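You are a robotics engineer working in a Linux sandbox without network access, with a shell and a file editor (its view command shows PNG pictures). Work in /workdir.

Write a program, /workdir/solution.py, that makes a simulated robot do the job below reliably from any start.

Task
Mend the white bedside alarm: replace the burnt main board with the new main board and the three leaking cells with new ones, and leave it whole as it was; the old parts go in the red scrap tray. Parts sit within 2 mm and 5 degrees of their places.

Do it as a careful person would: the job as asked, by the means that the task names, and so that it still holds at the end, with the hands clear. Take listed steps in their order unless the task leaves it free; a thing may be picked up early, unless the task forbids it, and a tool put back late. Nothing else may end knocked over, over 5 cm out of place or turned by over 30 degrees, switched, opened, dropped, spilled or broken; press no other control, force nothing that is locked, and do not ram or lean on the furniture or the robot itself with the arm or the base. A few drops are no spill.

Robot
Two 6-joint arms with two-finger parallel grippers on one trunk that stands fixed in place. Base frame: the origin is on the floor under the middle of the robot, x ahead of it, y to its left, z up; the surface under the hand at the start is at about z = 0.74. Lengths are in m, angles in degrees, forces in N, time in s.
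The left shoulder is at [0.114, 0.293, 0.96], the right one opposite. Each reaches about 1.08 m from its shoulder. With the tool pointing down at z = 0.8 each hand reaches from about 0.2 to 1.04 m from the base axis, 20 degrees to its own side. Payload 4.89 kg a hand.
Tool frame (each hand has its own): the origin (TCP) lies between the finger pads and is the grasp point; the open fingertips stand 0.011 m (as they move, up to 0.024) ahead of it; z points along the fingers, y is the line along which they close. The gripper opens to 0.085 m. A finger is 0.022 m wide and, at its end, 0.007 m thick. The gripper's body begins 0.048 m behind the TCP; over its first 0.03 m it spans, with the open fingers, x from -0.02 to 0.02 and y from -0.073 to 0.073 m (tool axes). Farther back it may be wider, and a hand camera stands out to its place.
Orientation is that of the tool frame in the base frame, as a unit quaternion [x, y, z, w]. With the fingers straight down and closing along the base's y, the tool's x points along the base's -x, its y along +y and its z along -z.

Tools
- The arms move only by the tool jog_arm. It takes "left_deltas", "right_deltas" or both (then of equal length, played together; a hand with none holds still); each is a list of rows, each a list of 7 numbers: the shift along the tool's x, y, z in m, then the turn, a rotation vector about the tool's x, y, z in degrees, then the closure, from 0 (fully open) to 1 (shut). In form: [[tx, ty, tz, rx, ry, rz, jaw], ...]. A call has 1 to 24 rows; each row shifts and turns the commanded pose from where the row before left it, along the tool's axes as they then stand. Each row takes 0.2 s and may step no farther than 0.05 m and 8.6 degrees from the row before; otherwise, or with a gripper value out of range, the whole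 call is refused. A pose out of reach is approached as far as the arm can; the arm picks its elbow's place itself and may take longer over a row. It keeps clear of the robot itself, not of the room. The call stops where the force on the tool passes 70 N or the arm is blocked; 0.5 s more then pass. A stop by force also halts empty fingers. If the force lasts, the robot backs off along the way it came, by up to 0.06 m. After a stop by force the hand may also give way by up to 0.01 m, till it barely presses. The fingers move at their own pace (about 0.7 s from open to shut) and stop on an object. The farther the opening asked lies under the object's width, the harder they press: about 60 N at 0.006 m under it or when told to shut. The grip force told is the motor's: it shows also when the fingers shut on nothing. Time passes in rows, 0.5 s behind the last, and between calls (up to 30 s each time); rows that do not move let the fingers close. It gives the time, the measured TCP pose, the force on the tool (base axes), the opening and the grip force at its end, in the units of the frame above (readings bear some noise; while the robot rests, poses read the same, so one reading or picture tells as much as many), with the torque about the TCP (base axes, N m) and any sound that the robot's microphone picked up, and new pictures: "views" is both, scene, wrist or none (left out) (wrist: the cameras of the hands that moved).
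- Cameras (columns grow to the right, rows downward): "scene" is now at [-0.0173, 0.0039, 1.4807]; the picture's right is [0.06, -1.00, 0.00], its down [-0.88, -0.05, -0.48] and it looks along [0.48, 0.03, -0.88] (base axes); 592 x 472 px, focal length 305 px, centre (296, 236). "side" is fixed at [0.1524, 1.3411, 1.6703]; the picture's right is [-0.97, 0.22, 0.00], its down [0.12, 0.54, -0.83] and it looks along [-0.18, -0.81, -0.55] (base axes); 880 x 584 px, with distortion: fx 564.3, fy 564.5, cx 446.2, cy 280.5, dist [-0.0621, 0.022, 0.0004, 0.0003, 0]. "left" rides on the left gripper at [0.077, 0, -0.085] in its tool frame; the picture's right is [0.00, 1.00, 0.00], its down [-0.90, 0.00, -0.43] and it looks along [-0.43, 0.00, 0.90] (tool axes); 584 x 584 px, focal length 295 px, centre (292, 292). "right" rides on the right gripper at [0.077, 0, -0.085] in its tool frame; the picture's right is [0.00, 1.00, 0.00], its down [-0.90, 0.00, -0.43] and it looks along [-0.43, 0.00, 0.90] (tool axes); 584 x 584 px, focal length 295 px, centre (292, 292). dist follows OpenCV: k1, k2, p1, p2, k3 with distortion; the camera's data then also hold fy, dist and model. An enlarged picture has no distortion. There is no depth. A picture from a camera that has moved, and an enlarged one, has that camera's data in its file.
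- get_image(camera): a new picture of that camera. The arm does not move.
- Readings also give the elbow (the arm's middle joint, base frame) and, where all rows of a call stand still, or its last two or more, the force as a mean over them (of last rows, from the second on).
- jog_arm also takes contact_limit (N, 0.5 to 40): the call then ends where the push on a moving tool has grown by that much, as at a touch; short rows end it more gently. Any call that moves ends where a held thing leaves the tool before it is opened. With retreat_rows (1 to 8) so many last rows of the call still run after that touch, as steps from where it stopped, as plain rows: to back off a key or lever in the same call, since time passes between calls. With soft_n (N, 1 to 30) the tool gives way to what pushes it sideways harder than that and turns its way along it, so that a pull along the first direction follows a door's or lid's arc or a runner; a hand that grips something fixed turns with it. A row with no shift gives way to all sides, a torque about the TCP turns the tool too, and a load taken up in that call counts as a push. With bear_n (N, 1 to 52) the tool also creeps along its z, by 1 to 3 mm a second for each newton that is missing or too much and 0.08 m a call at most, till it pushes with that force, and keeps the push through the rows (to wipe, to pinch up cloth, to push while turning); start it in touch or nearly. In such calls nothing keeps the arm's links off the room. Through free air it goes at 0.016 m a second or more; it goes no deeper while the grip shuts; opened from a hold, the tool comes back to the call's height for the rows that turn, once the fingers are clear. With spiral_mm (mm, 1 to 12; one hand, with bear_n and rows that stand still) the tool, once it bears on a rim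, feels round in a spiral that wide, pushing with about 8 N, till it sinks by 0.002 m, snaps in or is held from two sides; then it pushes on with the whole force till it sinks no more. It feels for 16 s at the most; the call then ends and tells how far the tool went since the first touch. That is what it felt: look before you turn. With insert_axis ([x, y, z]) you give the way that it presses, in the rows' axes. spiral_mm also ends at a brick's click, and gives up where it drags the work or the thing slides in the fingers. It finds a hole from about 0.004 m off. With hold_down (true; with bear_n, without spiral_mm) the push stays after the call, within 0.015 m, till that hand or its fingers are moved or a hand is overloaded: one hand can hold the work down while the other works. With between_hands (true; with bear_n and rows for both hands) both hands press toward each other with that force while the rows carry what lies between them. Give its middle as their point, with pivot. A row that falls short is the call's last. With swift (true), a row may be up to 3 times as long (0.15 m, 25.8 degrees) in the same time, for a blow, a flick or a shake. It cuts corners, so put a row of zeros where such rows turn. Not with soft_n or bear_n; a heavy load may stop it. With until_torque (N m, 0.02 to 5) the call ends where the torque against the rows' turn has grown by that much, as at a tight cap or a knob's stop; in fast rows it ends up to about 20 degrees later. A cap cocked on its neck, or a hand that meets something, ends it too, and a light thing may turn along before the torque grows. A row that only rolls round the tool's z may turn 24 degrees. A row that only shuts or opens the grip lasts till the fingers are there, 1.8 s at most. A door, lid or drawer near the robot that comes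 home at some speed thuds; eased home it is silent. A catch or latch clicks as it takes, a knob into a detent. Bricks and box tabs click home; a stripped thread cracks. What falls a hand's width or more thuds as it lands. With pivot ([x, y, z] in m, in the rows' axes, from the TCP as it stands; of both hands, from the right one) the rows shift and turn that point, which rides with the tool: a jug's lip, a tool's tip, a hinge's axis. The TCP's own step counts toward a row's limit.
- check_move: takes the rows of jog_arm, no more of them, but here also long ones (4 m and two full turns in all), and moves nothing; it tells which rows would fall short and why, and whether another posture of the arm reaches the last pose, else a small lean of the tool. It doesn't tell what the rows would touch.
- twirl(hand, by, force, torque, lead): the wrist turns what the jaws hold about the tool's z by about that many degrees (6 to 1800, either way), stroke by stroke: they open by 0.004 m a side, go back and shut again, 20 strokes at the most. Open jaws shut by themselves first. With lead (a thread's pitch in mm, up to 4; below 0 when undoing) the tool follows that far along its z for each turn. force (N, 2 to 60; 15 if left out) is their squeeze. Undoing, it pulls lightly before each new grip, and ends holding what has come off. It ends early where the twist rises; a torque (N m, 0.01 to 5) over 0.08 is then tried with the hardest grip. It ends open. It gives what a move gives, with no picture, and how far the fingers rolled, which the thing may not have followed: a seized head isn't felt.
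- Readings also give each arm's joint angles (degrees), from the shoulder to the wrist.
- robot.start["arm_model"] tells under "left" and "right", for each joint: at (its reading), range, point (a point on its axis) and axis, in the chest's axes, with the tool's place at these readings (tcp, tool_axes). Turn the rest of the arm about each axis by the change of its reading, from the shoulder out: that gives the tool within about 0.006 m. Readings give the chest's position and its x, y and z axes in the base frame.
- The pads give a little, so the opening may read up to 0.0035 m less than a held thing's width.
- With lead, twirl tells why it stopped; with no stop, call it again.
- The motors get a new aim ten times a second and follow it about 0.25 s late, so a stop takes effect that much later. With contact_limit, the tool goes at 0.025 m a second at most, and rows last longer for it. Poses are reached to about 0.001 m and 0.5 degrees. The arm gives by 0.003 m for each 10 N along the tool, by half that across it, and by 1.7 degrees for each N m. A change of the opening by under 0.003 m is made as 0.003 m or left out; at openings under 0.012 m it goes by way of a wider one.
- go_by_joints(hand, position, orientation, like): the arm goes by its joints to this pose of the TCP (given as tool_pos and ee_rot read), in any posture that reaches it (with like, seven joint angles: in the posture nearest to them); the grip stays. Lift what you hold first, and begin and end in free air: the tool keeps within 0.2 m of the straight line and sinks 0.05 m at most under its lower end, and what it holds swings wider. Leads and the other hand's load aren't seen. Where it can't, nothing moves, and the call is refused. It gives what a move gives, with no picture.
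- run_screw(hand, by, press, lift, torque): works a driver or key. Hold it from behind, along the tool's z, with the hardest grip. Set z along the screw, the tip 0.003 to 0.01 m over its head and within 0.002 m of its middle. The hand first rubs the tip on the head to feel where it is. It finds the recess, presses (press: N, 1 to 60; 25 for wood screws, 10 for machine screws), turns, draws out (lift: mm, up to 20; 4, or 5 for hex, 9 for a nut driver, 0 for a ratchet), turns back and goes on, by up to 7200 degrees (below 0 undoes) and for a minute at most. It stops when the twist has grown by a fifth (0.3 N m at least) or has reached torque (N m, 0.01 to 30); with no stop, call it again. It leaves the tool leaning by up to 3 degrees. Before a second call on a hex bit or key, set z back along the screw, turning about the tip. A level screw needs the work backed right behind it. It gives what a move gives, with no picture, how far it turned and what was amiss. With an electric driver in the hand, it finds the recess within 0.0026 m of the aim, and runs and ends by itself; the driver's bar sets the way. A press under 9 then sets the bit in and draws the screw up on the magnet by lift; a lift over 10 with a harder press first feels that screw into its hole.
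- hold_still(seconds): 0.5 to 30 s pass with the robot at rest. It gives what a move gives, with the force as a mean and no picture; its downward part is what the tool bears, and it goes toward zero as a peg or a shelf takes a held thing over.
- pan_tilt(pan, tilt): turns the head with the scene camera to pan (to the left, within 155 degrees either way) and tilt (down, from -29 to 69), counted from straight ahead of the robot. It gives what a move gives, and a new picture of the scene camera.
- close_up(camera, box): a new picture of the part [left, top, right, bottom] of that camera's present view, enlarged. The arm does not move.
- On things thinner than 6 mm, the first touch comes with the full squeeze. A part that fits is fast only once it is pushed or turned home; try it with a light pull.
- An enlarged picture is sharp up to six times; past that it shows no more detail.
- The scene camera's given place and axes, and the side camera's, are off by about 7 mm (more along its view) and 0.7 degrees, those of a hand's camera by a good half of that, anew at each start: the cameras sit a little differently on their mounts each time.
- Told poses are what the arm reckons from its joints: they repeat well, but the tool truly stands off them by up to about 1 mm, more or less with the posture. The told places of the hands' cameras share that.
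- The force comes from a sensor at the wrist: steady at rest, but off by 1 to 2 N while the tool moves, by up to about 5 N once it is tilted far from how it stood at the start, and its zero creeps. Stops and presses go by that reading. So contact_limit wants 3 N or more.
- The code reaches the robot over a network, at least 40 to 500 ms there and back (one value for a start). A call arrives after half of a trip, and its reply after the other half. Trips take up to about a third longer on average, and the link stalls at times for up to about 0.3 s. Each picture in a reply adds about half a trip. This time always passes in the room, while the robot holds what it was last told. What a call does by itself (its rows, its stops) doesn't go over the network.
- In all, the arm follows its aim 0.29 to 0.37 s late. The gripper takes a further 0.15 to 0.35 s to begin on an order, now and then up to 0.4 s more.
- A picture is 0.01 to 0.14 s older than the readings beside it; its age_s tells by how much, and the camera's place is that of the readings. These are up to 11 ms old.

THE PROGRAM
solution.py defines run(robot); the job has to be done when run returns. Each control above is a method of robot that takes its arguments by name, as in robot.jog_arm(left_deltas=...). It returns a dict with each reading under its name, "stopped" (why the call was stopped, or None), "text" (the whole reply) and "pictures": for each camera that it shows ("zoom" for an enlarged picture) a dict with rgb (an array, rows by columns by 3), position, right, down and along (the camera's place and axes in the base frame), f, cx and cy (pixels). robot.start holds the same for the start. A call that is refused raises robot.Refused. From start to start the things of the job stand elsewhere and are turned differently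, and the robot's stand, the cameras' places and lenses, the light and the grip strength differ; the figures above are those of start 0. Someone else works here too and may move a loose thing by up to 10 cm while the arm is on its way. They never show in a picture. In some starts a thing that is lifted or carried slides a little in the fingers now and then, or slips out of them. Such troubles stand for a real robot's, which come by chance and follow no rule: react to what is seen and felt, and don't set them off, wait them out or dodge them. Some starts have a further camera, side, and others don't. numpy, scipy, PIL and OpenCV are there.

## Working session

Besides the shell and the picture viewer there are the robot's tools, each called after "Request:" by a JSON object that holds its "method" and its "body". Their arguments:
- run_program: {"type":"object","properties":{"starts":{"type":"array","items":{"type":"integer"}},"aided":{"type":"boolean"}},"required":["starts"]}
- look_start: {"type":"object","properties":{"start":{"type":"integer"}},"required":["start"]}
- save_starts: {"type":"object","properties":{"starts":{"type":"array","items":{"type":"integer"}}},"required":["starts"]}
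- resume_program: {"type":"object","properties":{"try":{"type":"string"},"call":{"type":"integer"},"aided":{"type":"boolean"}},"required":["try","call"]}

Start 0 reads:
t: 0.0
left_tool_pos: [0.5269, 0.4721, 1.0915]
left_ee_rot: [0.0, 1.0, 0.0, 0.0]
left_force: [0.0, 0.0, 0.0]
left_moment: [0.0, 0.0, 0.0]
left_gripper_width: 0.0853
left_gripper_force: 0.2
left_joint angles: [-22.9, -5.2, 0.0, 102.5, 97.3, 90.0, -22.9]
left_elbow: [0.0271, 0.399, 1.3831]
right_tool_pos: [0.5606, 0.0002, 1.0545]
right_ee_rot: [0.0, 1.0, 0.0, 0.001]
right_force: [0.0, 0.0, 0.0]
right_moment: [0.0, 0.0, 0.0]
right_gripper_width: 0.0853
right_gripper_force: 0.1
right_joint angles: [28.2, 21.0, 0.0, 77.8, 98.9, 90.0, 28.2]
right_elbow: [0.1911, -0.342, 1.3572]
chest position: [-0.0001, 0.0001, 0.9601]
chest axes: [[1.0, 0.0, 0.0], [0.0, 1.0, 0.0], [0.0, 0.0, 1.0]]
head pan, tilt: [3.3, 61.5]
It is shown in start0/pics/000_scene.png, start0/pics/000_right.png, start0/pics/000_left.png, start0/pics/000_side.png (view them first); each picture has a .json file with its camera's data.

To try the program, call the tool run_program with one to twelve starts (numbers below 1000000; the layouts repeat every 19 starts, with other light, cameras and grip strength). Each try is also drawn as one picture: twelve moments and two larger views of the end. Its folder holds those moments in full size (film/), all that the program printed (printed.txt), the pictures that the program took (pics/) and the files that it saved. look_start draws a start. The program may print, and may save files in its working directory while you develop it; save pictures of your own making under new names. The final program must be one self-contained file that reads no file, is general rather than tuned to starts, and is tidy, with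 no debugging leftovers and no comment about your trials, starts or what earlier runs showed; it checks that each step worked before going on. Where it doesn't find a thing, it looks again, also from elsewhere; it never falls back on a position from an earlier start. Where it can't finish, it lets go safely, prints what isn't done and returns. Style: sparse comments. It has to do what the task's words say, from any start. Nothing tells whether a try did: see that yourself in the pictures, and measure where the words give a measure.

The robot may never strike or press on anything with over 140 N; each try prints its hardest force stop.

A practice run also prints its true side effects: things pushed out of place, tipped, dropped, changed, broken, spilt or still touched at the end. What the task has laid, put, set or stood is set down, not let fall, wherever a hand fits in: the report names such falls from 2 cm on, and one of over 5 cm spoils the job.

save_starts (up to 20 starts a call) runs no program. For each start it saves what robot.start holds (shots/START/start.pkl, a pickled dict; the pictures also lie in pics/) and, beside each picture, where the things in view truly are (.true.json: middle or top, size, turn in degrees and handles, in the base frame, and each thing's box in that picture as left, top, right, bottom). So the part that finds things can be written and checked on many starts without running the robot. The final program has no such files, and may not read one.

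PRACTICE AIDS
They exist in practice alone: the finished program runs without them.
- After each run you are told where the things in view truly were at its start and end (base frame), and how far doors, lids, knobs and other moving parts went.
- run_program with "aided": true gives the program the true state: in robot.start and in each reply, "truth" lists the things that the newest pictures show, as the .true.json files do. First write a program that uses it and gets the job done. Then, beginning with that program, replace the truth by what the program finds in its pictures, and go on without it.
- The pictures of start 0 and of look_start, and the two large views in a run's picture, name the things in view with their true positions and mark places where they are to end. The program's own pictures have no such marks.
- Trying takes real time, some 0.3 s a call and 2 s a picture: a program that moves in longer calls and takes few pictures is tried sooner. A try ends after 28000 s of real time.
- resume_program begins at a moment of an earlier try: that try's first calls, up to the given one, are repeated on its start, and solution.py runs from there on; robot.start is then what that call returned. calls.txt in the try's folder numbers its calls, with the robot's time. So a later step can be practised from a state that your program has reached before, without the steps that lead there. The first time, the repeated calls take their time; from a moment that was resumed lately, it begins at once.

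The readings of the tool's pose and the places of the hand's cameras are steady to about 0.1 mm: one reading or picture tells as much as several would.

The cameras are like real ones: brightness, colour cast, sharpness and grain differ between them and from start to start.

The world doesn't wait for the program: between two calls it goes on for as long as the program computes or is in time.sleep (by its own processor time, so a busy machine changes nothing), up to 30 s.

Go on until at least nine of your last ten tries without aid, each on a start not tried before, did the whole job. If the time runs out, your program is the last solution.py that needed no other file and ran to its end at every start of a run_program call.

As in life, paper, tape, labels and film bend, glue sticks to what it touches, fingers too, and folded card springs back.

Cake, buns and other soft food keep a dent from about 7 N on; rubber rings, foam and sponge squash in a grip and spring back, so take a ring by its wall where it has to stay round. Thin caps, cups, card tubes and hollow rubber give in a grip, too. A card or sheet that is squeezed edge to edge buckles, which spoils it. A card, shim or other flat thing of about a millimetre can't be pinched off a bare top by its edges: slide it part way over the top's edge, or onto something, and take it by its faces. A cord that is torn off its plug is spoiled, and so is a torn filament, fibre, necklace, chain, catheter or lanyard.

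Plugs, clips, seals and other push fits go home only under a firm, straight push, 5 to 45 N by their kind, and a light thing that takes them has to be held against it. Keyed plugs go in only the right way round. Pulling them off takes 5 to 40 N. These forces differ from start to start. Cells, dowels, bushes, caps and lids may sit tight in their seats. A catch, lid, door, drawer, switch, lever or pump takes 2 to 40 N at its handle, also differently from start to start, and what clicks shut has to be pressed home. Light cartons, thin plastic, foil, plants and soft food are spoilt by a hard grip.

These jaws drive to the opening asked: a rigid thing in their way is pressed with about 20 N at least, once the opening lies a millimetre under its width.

```bash
cd /workdir; ls -laR . | head -50; cat start0/pics/*.json; nproc; free -g; python3 -c "import cv2, numpy, scipy; print(cv2.__version__, numpy.__version__, scipy.__version__)"
```

```text
.:
total 16
drwxr-xr-x  4 agent agent 4096 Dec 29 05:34 .
drwxr-xr-x 22 root  root  4096 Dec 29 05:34 ..
drwxr-xr-x  2 agent agent 4096 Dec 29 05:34 pics
drwxr-xr-x  3 agent agent 4096 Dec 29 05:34 start0

./pics:
total 8
drwxr-xr-x 2 agent agent 4096 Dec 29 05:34 .
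drwxr-xr-x 4 agent agent 4096 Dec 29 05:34 ..

./start0:
total 12
drwxr-xr-x 3 agent agent 4096 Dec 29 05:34 .
drwxr-xr-x 4 agent agent 4096 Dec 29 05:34 ..
drwxr-xr-x 2 agent agent 4096 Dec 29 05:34 pics

./start0/pics:
total 1872
drwxr-xr-x 2 agent agent   4096 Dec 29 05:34 .
drwxr-xr-x 3 agent agent   4096 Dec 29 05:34 ..
-rw-r--r-- 1 agent agent    196 Jan  1  1970 000_left.json
-rw-r--r-- 1 agent agent 366142 Jan  1  1970 000_left.png
-rw-r--r-- 1 agent agent    196 Jan  1  1970 000_right.json
-rw-r--r-- 1 agent agent 455951 Jan  1  1970 000_right.png
-rw-r--r-- 1 agent agent    198 Jan  1  1970 000_scene.json
-rw-r--r-- 1 agent agent 358513 Jan  1  1970 000_scene.png
-rw-r--r-- 1 agent agent    274 Jan  1  1970 000_side.json
-rw-r--r-- 1 agent agent 703026 Jan  1  1970 000_side.png
{"position": [0.4507, 0.4717, 1.1759], "right": [0.002, 1.0, -0.0011], "down": [0.9032, -0.0013, 0.4292], "along": [0.4292, -0.0019, -0.9032], "f": 294.8, "cx": 292.0, "cy": 292.0, "age_s": 0.046}{"position": [0.484, 0.0005, 1.1399], "right": [0.0022, 1.0, -0.0012], "down": [0.9028, -0.0015, 0.4302], "along": [0.4302, -0.0019, -0.9028], "f": 294.8, "cx": 292.0, "cy": 292.0, "age_s": 0.022}{"position": [-0.0173, 0.0039, 1.4807], "right": [0.0571, -0.9984, 0.0], "down": [-0.8771, -0.0502, -0.4777], "along": [0.477, 0.0273, -0.8785], "f": 305.1, "cx": 296.0, "cy": 236.0, "age_s": 0.042}{"position": [0.1524, 1.3411, 1.6703], "right": [-0.975, 0.2222, 0.0], "down": [0.1232, 0.5406, -0.8322], "along": [-0.1849, -0.8114, -0.5545], "f": 564.3, "cx": 446.2, "cy": 280.5, "fy": 564.5, "dist": [-0.0621, 0.022, 0.0004, 0.0003, 0], "model": "radial", "age_s": 0.028}2
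               total        used        free      shared  buff/cache   available
Mem:               3           0           3           0           0           3
Swap:              0           0           0
4.12.0 2.3.5 1.16.1
```

View /workdir/start0/pics/000_scene.png

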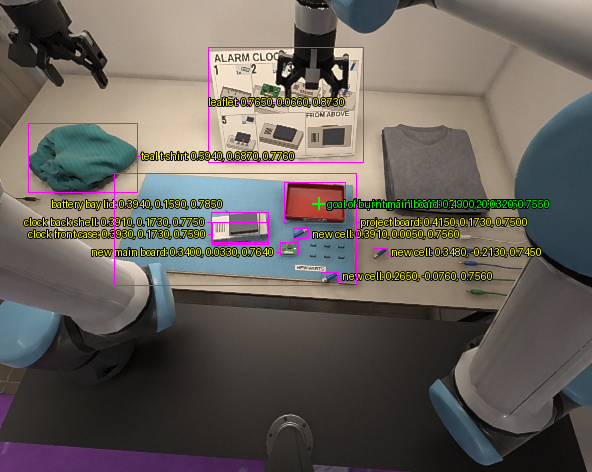

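View /workdir/start0/pics/000_right.png

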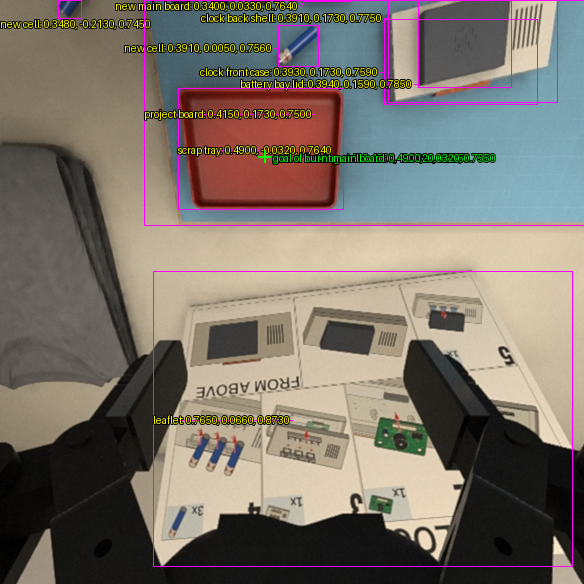

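View /workdir/start0/pics/000_left.png

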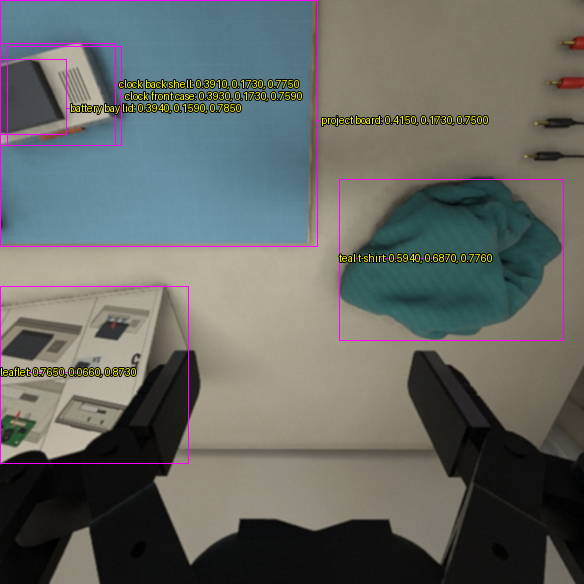

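View /workdir/start0/pics/000_side.png

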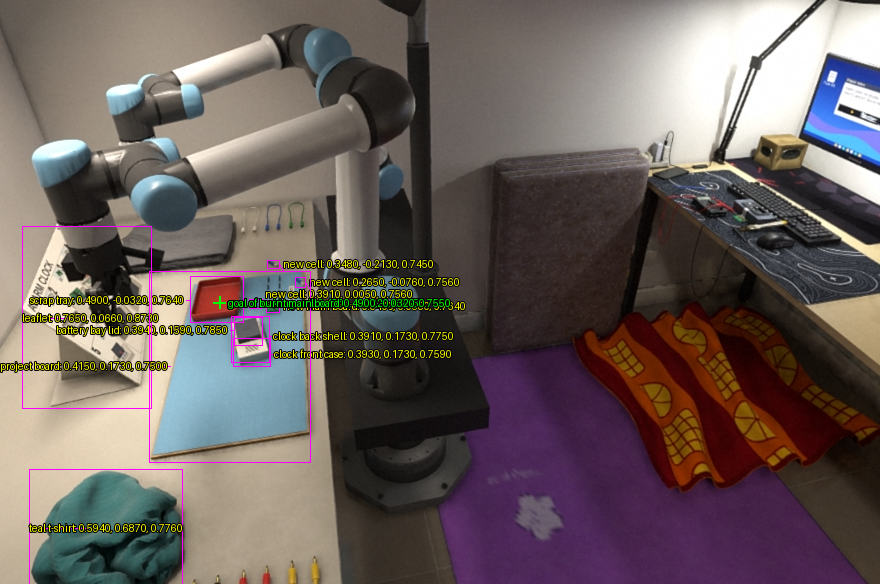

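Request:
{"method": "save_starts", "body": {"starts": [0,1,2,3,4,5,6,7,8,9,10,11,12,13,14,15,16,17,18]}}

```text
shots/0: start.pkl, pics/000_scene.true.json, pics/000_right.true.json, pics/000_left.true.json, pics/000_side.true.json
shots/1: start.pkl, pics/000_scene.true.json, pics/000_right.true.json, pics/000_left.true.json, pics/000_side.true.json
shots/2: start.pkl, pics/000_scene.true.json, pics/000_right.true.json, pics/000_left.true.json, pics/000_side.true.json
shots/3: start.pkl, pics/000_scene.true.json, pics/000_right.true.json, pics/000_left.true.json, pics/000_side.true.json
shots/4: start.pkl, pics/000_scene.true.json, pics/000_right.true.json, pics/000_left.true.json, pics/000_side.true.json
shots/5: start.pkl, pics/000_scene.true.json, pics/000_right.true.json, pics/000_left.true.json, pics/000_side.true.json
shots/6: start.pkl, pics/000_scene.true.json, pics/000_right.true.json, pics/000_left.true.json, pics/000_side.true.json
shots/7: start.pkl, pics/000_scene.true.json, pics/000_right.true.json, pics/000_left.true.json, pics/000_side.true.json
shots/8: start.pkl, pics/000_scene.true.json, pics/000_right.true.json, pics/000_left.true.json, pics/000_side.true.json
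shots/9: start.pkl, pics/000_scene.true.json, pics/000_right.true.json, pics/000_left.true.json, pics/000_side.true.json
shots/10: start.pkl, pics/000_scene.true.json, pics/000_right.true.json, pics/000_left.true.json, pics/000_side.true.json
shots/11: start.pkl, pics/000_scene.true.json, pics/000_right.true.json, pics/000_left.true.json, pics/000_side.true.json
shots/12: start.pkl, pics/000_scene.true.json, pics/000_right.true.json, pics/000_left.true.json, pics/000_side.true.json
shots/13: start.pkl, pics/000_scene.true.json, pics/000_right.true.json, pics/000_left.true.json, pics/000_side.true.json
shots/14: start.pkl, pics/000_scene.true.json, pics/000_right.true.json, pics/000_left.true.json, pics/000_side.true.json
shots/15: start.pkl, pics/000_scene.true.json, pics/000_right.true.json, pics/000_left.true.json, pics/000_side.true.json
shots/16: start.pkl, pics/000_scene.true.json, pics/000_right.true.json, pics/000_left.true.json, pics/000_side.true.json
shots/17: start.pkl, pics/000_scene.true.json, pics/000_right.true.json, pics/000_left.true.json, pics/000_side.true.json
shots/18: start.pkl, pics/000_scene.true.json, pics/000_right.true.json, pics/000_left.true.json, pics/000_side.true.json
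```

```bash
cd /workdir; ls shots/0 shots/0/pics; cat shots/0/pics/000_scene.true.json; echo; python3 -c "
import pickle
d=pickle.load(open('shots/0/start.pkl','rb'))
for k,v in d.items():
    if k=='pictures':
        for c,p in v.items(): print(c,{a:(b.shape if hasattr(b,'shape') and a=='rgb' else b) for a,b in p.items()})
    else: print(k,':',v)
"
```

```text
shots/0:
pics
start.pkl

shots/0/pics:
000_left.json
000_left.png
000_left.true.json
000_right.json
000_right.png
000_right.true.json
000_scene.json
000_scene.png
000_scene.true.json
000_side.json
000_side.png
000_side.true.json
{"time_s": 0.0, "things": [{"name": "clock front case", "centre": [0.393, 0.173, 0.759], "size": [0.15, 0.074, 0.016], "yaw": -79.0, "tilt": 0, "foot_top_z": [0.751, 0.767], "box": [212, 222, 268, 244]}, {"name": "new main board", "centre": [0.34, 0.033, 0.764], "size": [0.046, 0.034, 0.01], "yaw": -90.0, "tilt": 0, "foot_top_z": [0.759, 0.769], "box": [280, 242, 298, 255]}, {"name": "clock back shell", "centre": [0.391, 0.173, 0.775], "size": [0.15, 0.07, 0.028], "yaw": -79.0, "tilt": 0, "foot_top_z": [0.761, 0.789], "box": [211, 212, 268, 242]}, {"name": "new cell", "centre": [0.391, 0.005, 0.756], "size": [0.01, 0.044, 0.01], "yaw": -144.0, "tilt": 0, "foot_top_z": [0.751, 0.761], "box": [293, 228, 308, 238]}, {"name": "new cell", "centre": [0.265, -0.076, 0.756], "size": [0.01, 0.044, 0.01], "yaw": 31.0, "tilt": 0, "foot_top_z": [0.751, 0.761], "box": [321, 272, 338, 283]}, {"name": "new cell", "centre": [0.348, -0.213, 0.745], "size": [0.01, 0.044, 0.01], "yaw": 40.0, "tilt": 0, "foot_top_z": [0.74, 0.75], "box": [373, 248, 387, 259]}, {"name": "battery bay lid", "centre": [0.394, 0.159, 0.785], "size": [0.075, 0.055, 0.015], "yaw": -79.0, "tilt": 0, "foot_top_z": [0.777, 0.792],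 "box": [229, 212, 259, 235]}, {"name": "red scrap tray", "top": [0.49, -0.032, 0.755], "size": [0.16, 0.11], "yaw": -90.0}, {"name": "scrap tray", "centre": [0.49, -0.032, 0.764], "size": [0.17, 0.12, 0.026], "yaw": -90.0, "tilt": 0, "foot_top_z": [0.751, 0.777], "box": [284, 182, 345, 223]}, {"name": "leaflet", "centre": [0.765, 0.066, 0.873], "size": [0.42, 0.193, 0.265], "yaw": -82.0, "tilt": 0, "foot_top_z": [0.74, 1.005], "box": [208, 47, 363, 162]}, {"name": "project board", "centre": [0.415, 0.173, 0.75], "size": [0.64, 0.32, 0.02], "yaw": -90.0, "tilt": 0, "foot_top_z": [0.74, 0.76], "box": [114, 173, 356, 285]}, {"name": "teal t-shirt", "centre": [0.594, 0.687, 0.776], "corners": [[0.495, 0.629, 0.776], [0.643, 0.539, 0.762], [0.718, 0.684, 0.742], [0.575, 0.863, 0.749]], "top_z": 0.853, "own_corners": [[0.539, 0.642, 0.741], [0.576, 0.758, 0.741], [0.517, 0.687, 0.744], [0.618, 0.607, 0.741]], "lies_open": 0.14, "neck": [0.553, 0.607, 0.762], "box": [28, 123, 137, 192]}]}
stopped : None
text : t: 0.0
left_tool_pos: [0.5269, 0.4721, 1.0915]
left_ee_rot: [0.0, 1.0, 0.0, 0.0]
left_force: [0.0, 0.0, 0.0]
left_moment: [0.0, 0.0, 0.0]
left_gripper_width: 0.0853
left_gripper_force: 0.2
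left_joint angles: [-22.9, -5.2, 0.0, 102.5, 97.3, 90.0, -22.9]
left_elbow: [0.0271, 0.399, 1.3831]
right_tool_pos: [0.5606, 0.0002, 1.0545]
right_ee_rot: [0.0, 1.0, 0.0, 0.001]
right_force: [0.0, 0.0, 0.0]
right_moment: [0.0, 0.0, 0.0]
right_gripper_width: 0.0853
right_gripper_force: 0.1
right_joint angles: [28.2, 21.0, 0.0, 77.8, 98.9, 90.0, 28.2]
right_elbow: [0.1911, -0.342, 1.3572]
chest position: [-0.0001, 0.0001, 0.9601]
chest axes: [[1.0, 0.0, 0.0], [0.0, 1.0, 0.0], [0.0, 0.0, 1.0]]
head pan, tilt: [3.3, 61.5]
t : 0.0
left_tool_pos : [0.5269, 0.4721, 1.0915]
left_ee_rot : [0.0, 1.0, 0.0, 0.0]
left_force : [0.0, 0.0, 0.0]
left_moment : [0.0, 0.0, 0.0]
left_gripper_width : 0.0853
left_gripper_force : 0.2
left_joint angles : [-22.9, -5.2, 0.0, 102.5, 97.3, 90.0, -22.9]
left_elbow : [0.0271, 0.399, 1.3831]
right_tool_pos : [0.5606, 0.0002, 1.0545]
right_ee_rot : [0.0, 1.0, 0.0, 0.001]
right_force : [0.0, 0.0, 0.0]
right_moment : [0.0, 0.0, 0.0]
right_gripper_width : 0.0853
right_gripper_force : 0.1
right_joint angles : [28.2, 21.0, 0.0, 77.8, 98.9, 90.0, 28.2]
right_elbow : [0.1911, -0.342, 1.3572]
chest position : [-0.0001, 0.0001, 0.9601]
chest axes : [[1.0, 0.0, 0.0], [0.0, 1.0, 0.0], [0.0, 0.0, 1.0]]
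head pan, tilt : [3.3, 61.5]
scene {'position': array([-0.0173,  0.0039,  1.4807]), 'right': array([ 0.0571, -0.9984,  0.    ]), 'down': array([-0.8771, -0.0502, -0.4777]), 'along': array([ 0.477 ,  0.0273, -0.8785]), 'f': 305.1, 'cx': 296.0, 'cy': 236.0, 'age_s': 0.042, 'rgb': (472, 592, 3)}
right {'position': array([4.8400e-01, 5.0000e-04, 1.1399e+00]), 'right': array([ 0.0022,  1.    , -0.0012]), 'down': array([ 0.9028, -0.0015,  0.4302]), 'along': array([ 0.4302, -0.0019, -0.9028]), 'f': 294.8, 'cx': 292.0, 'cy': 292.0, 'age_s': 0.022, 'rgb': (584, 584, 3)}
left {'position': array([0.4507, 0.4717, 1.1759]), 'right': array([ 0.002 ,  1.    , -0.0011]), 'down': array([ 0.9032, -0.0013,  0.4292]), 'along': array([ 0.4292, -0.0019, -0.9032]), 'f': 294.8, 'cx': 292.0, 'cy': 292.0, 'age_s': 0.046, 'rgb': (584, 584, 3)}
side {'position': array([0.1524, 1.3411, 1.6703]), 'right': array([-0.975 ,  0.2222,  0.    ]), 'down': array([ 0.1232,  0.5406, -0.8322]), 'along': array([-0.1849, -0.8114, -0.5545]), 'f': 564.3, 'cx': 446.2, 'cy': 280.5, 'fy': 564.5, 'dist': array([-0.0621,  0.022 ,  0.0004,  0.0003,  0.    ]), 'model': 'radial', 'age_s': 0.028, 'rgb': (584, 880, 3)}
arm_model : {'left': {'at': [-22.92, -5.18, 0.0, 102.5, 97.32, 90.01, -22.92], 'range': [[-170.0, 170.0], [-95.0, 112.0], [0.0, 0.0], [2.0, 164.0], [-66.0, 273.0], [-170.0, 170.0], [-175.0, 175.0]], 'point': [[0.06, 0.42, 0.0], [0.1137, 0.2929, 0.0], [0.1137, 0.2929, 0.0], [0.0274, 0.3986, 0.4233], [0.3855, 0.55, 0.3733], [0.4349, 0.433, 0.3733], [0.527, 0.472, 0.2733]], 'axis': [[0.0, 0.0, -1.0], [-0.3894, 0.9211, 0.0], [0.0, 0.0, 0.0], [-0.3894, 0.9211, 0.0], [0.3894, -0.9211, 0.0], [0.9211, 0.3894, 0.0], [0.0, -0.0002, 1.0]], 'slides': [False, False, False, False, False, False, False], 'tcp': [0.527, 0.472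, 0.1313], 'tool_axes': [[-1.0, 0.0001, 0.0], [0.0001, 1.0, 0.0002], [0.0, 0.0002, -1.0]]}, 'right': {'at': [28.18, 21.0, 0.0, 77.84, 98.9, 90.01, 28.19], 'range': [[-170.0, 170.0], [-95.0, 112.0], [0.0, 0.0], [2.0, 164.0], [-66.0, 273.0], [-170.0, 170.0], [-175.0, 175.0]], 'point': [[0.06, -0.42, 0.0], [-0.0052, -0.2984, 0.0], [-0.0052, -0.2984, 0.0], [0.191, -0.3419, 0.3968], [0.5324, -0.1589, 0.3365], [0.4724, -0.047, 0.3365], [0.5606, 0.0003, 0.2366]], 'axis': [[0.0, 0.0, 1.0], [-0.4723, 0.8814, 0.0], [0.0, 0.0, 0.0], [-0.4723, 0.8814, 0.0], [0.4723, -0.8814, 0.0], [-0.8814, -0.4723, -0.0009], [0.0009, 0.0002, -1.0]], 'slides': [False, False, False, False, False, False, False], 'tcp': [0.5608, 0.0003, 0.0945], 'tool_axes': [[-1.0, 0.0001, -0.0009], [0.0001, 1.0, 0.0002], [0.0009, 0.0002, -1.0]]}}
```

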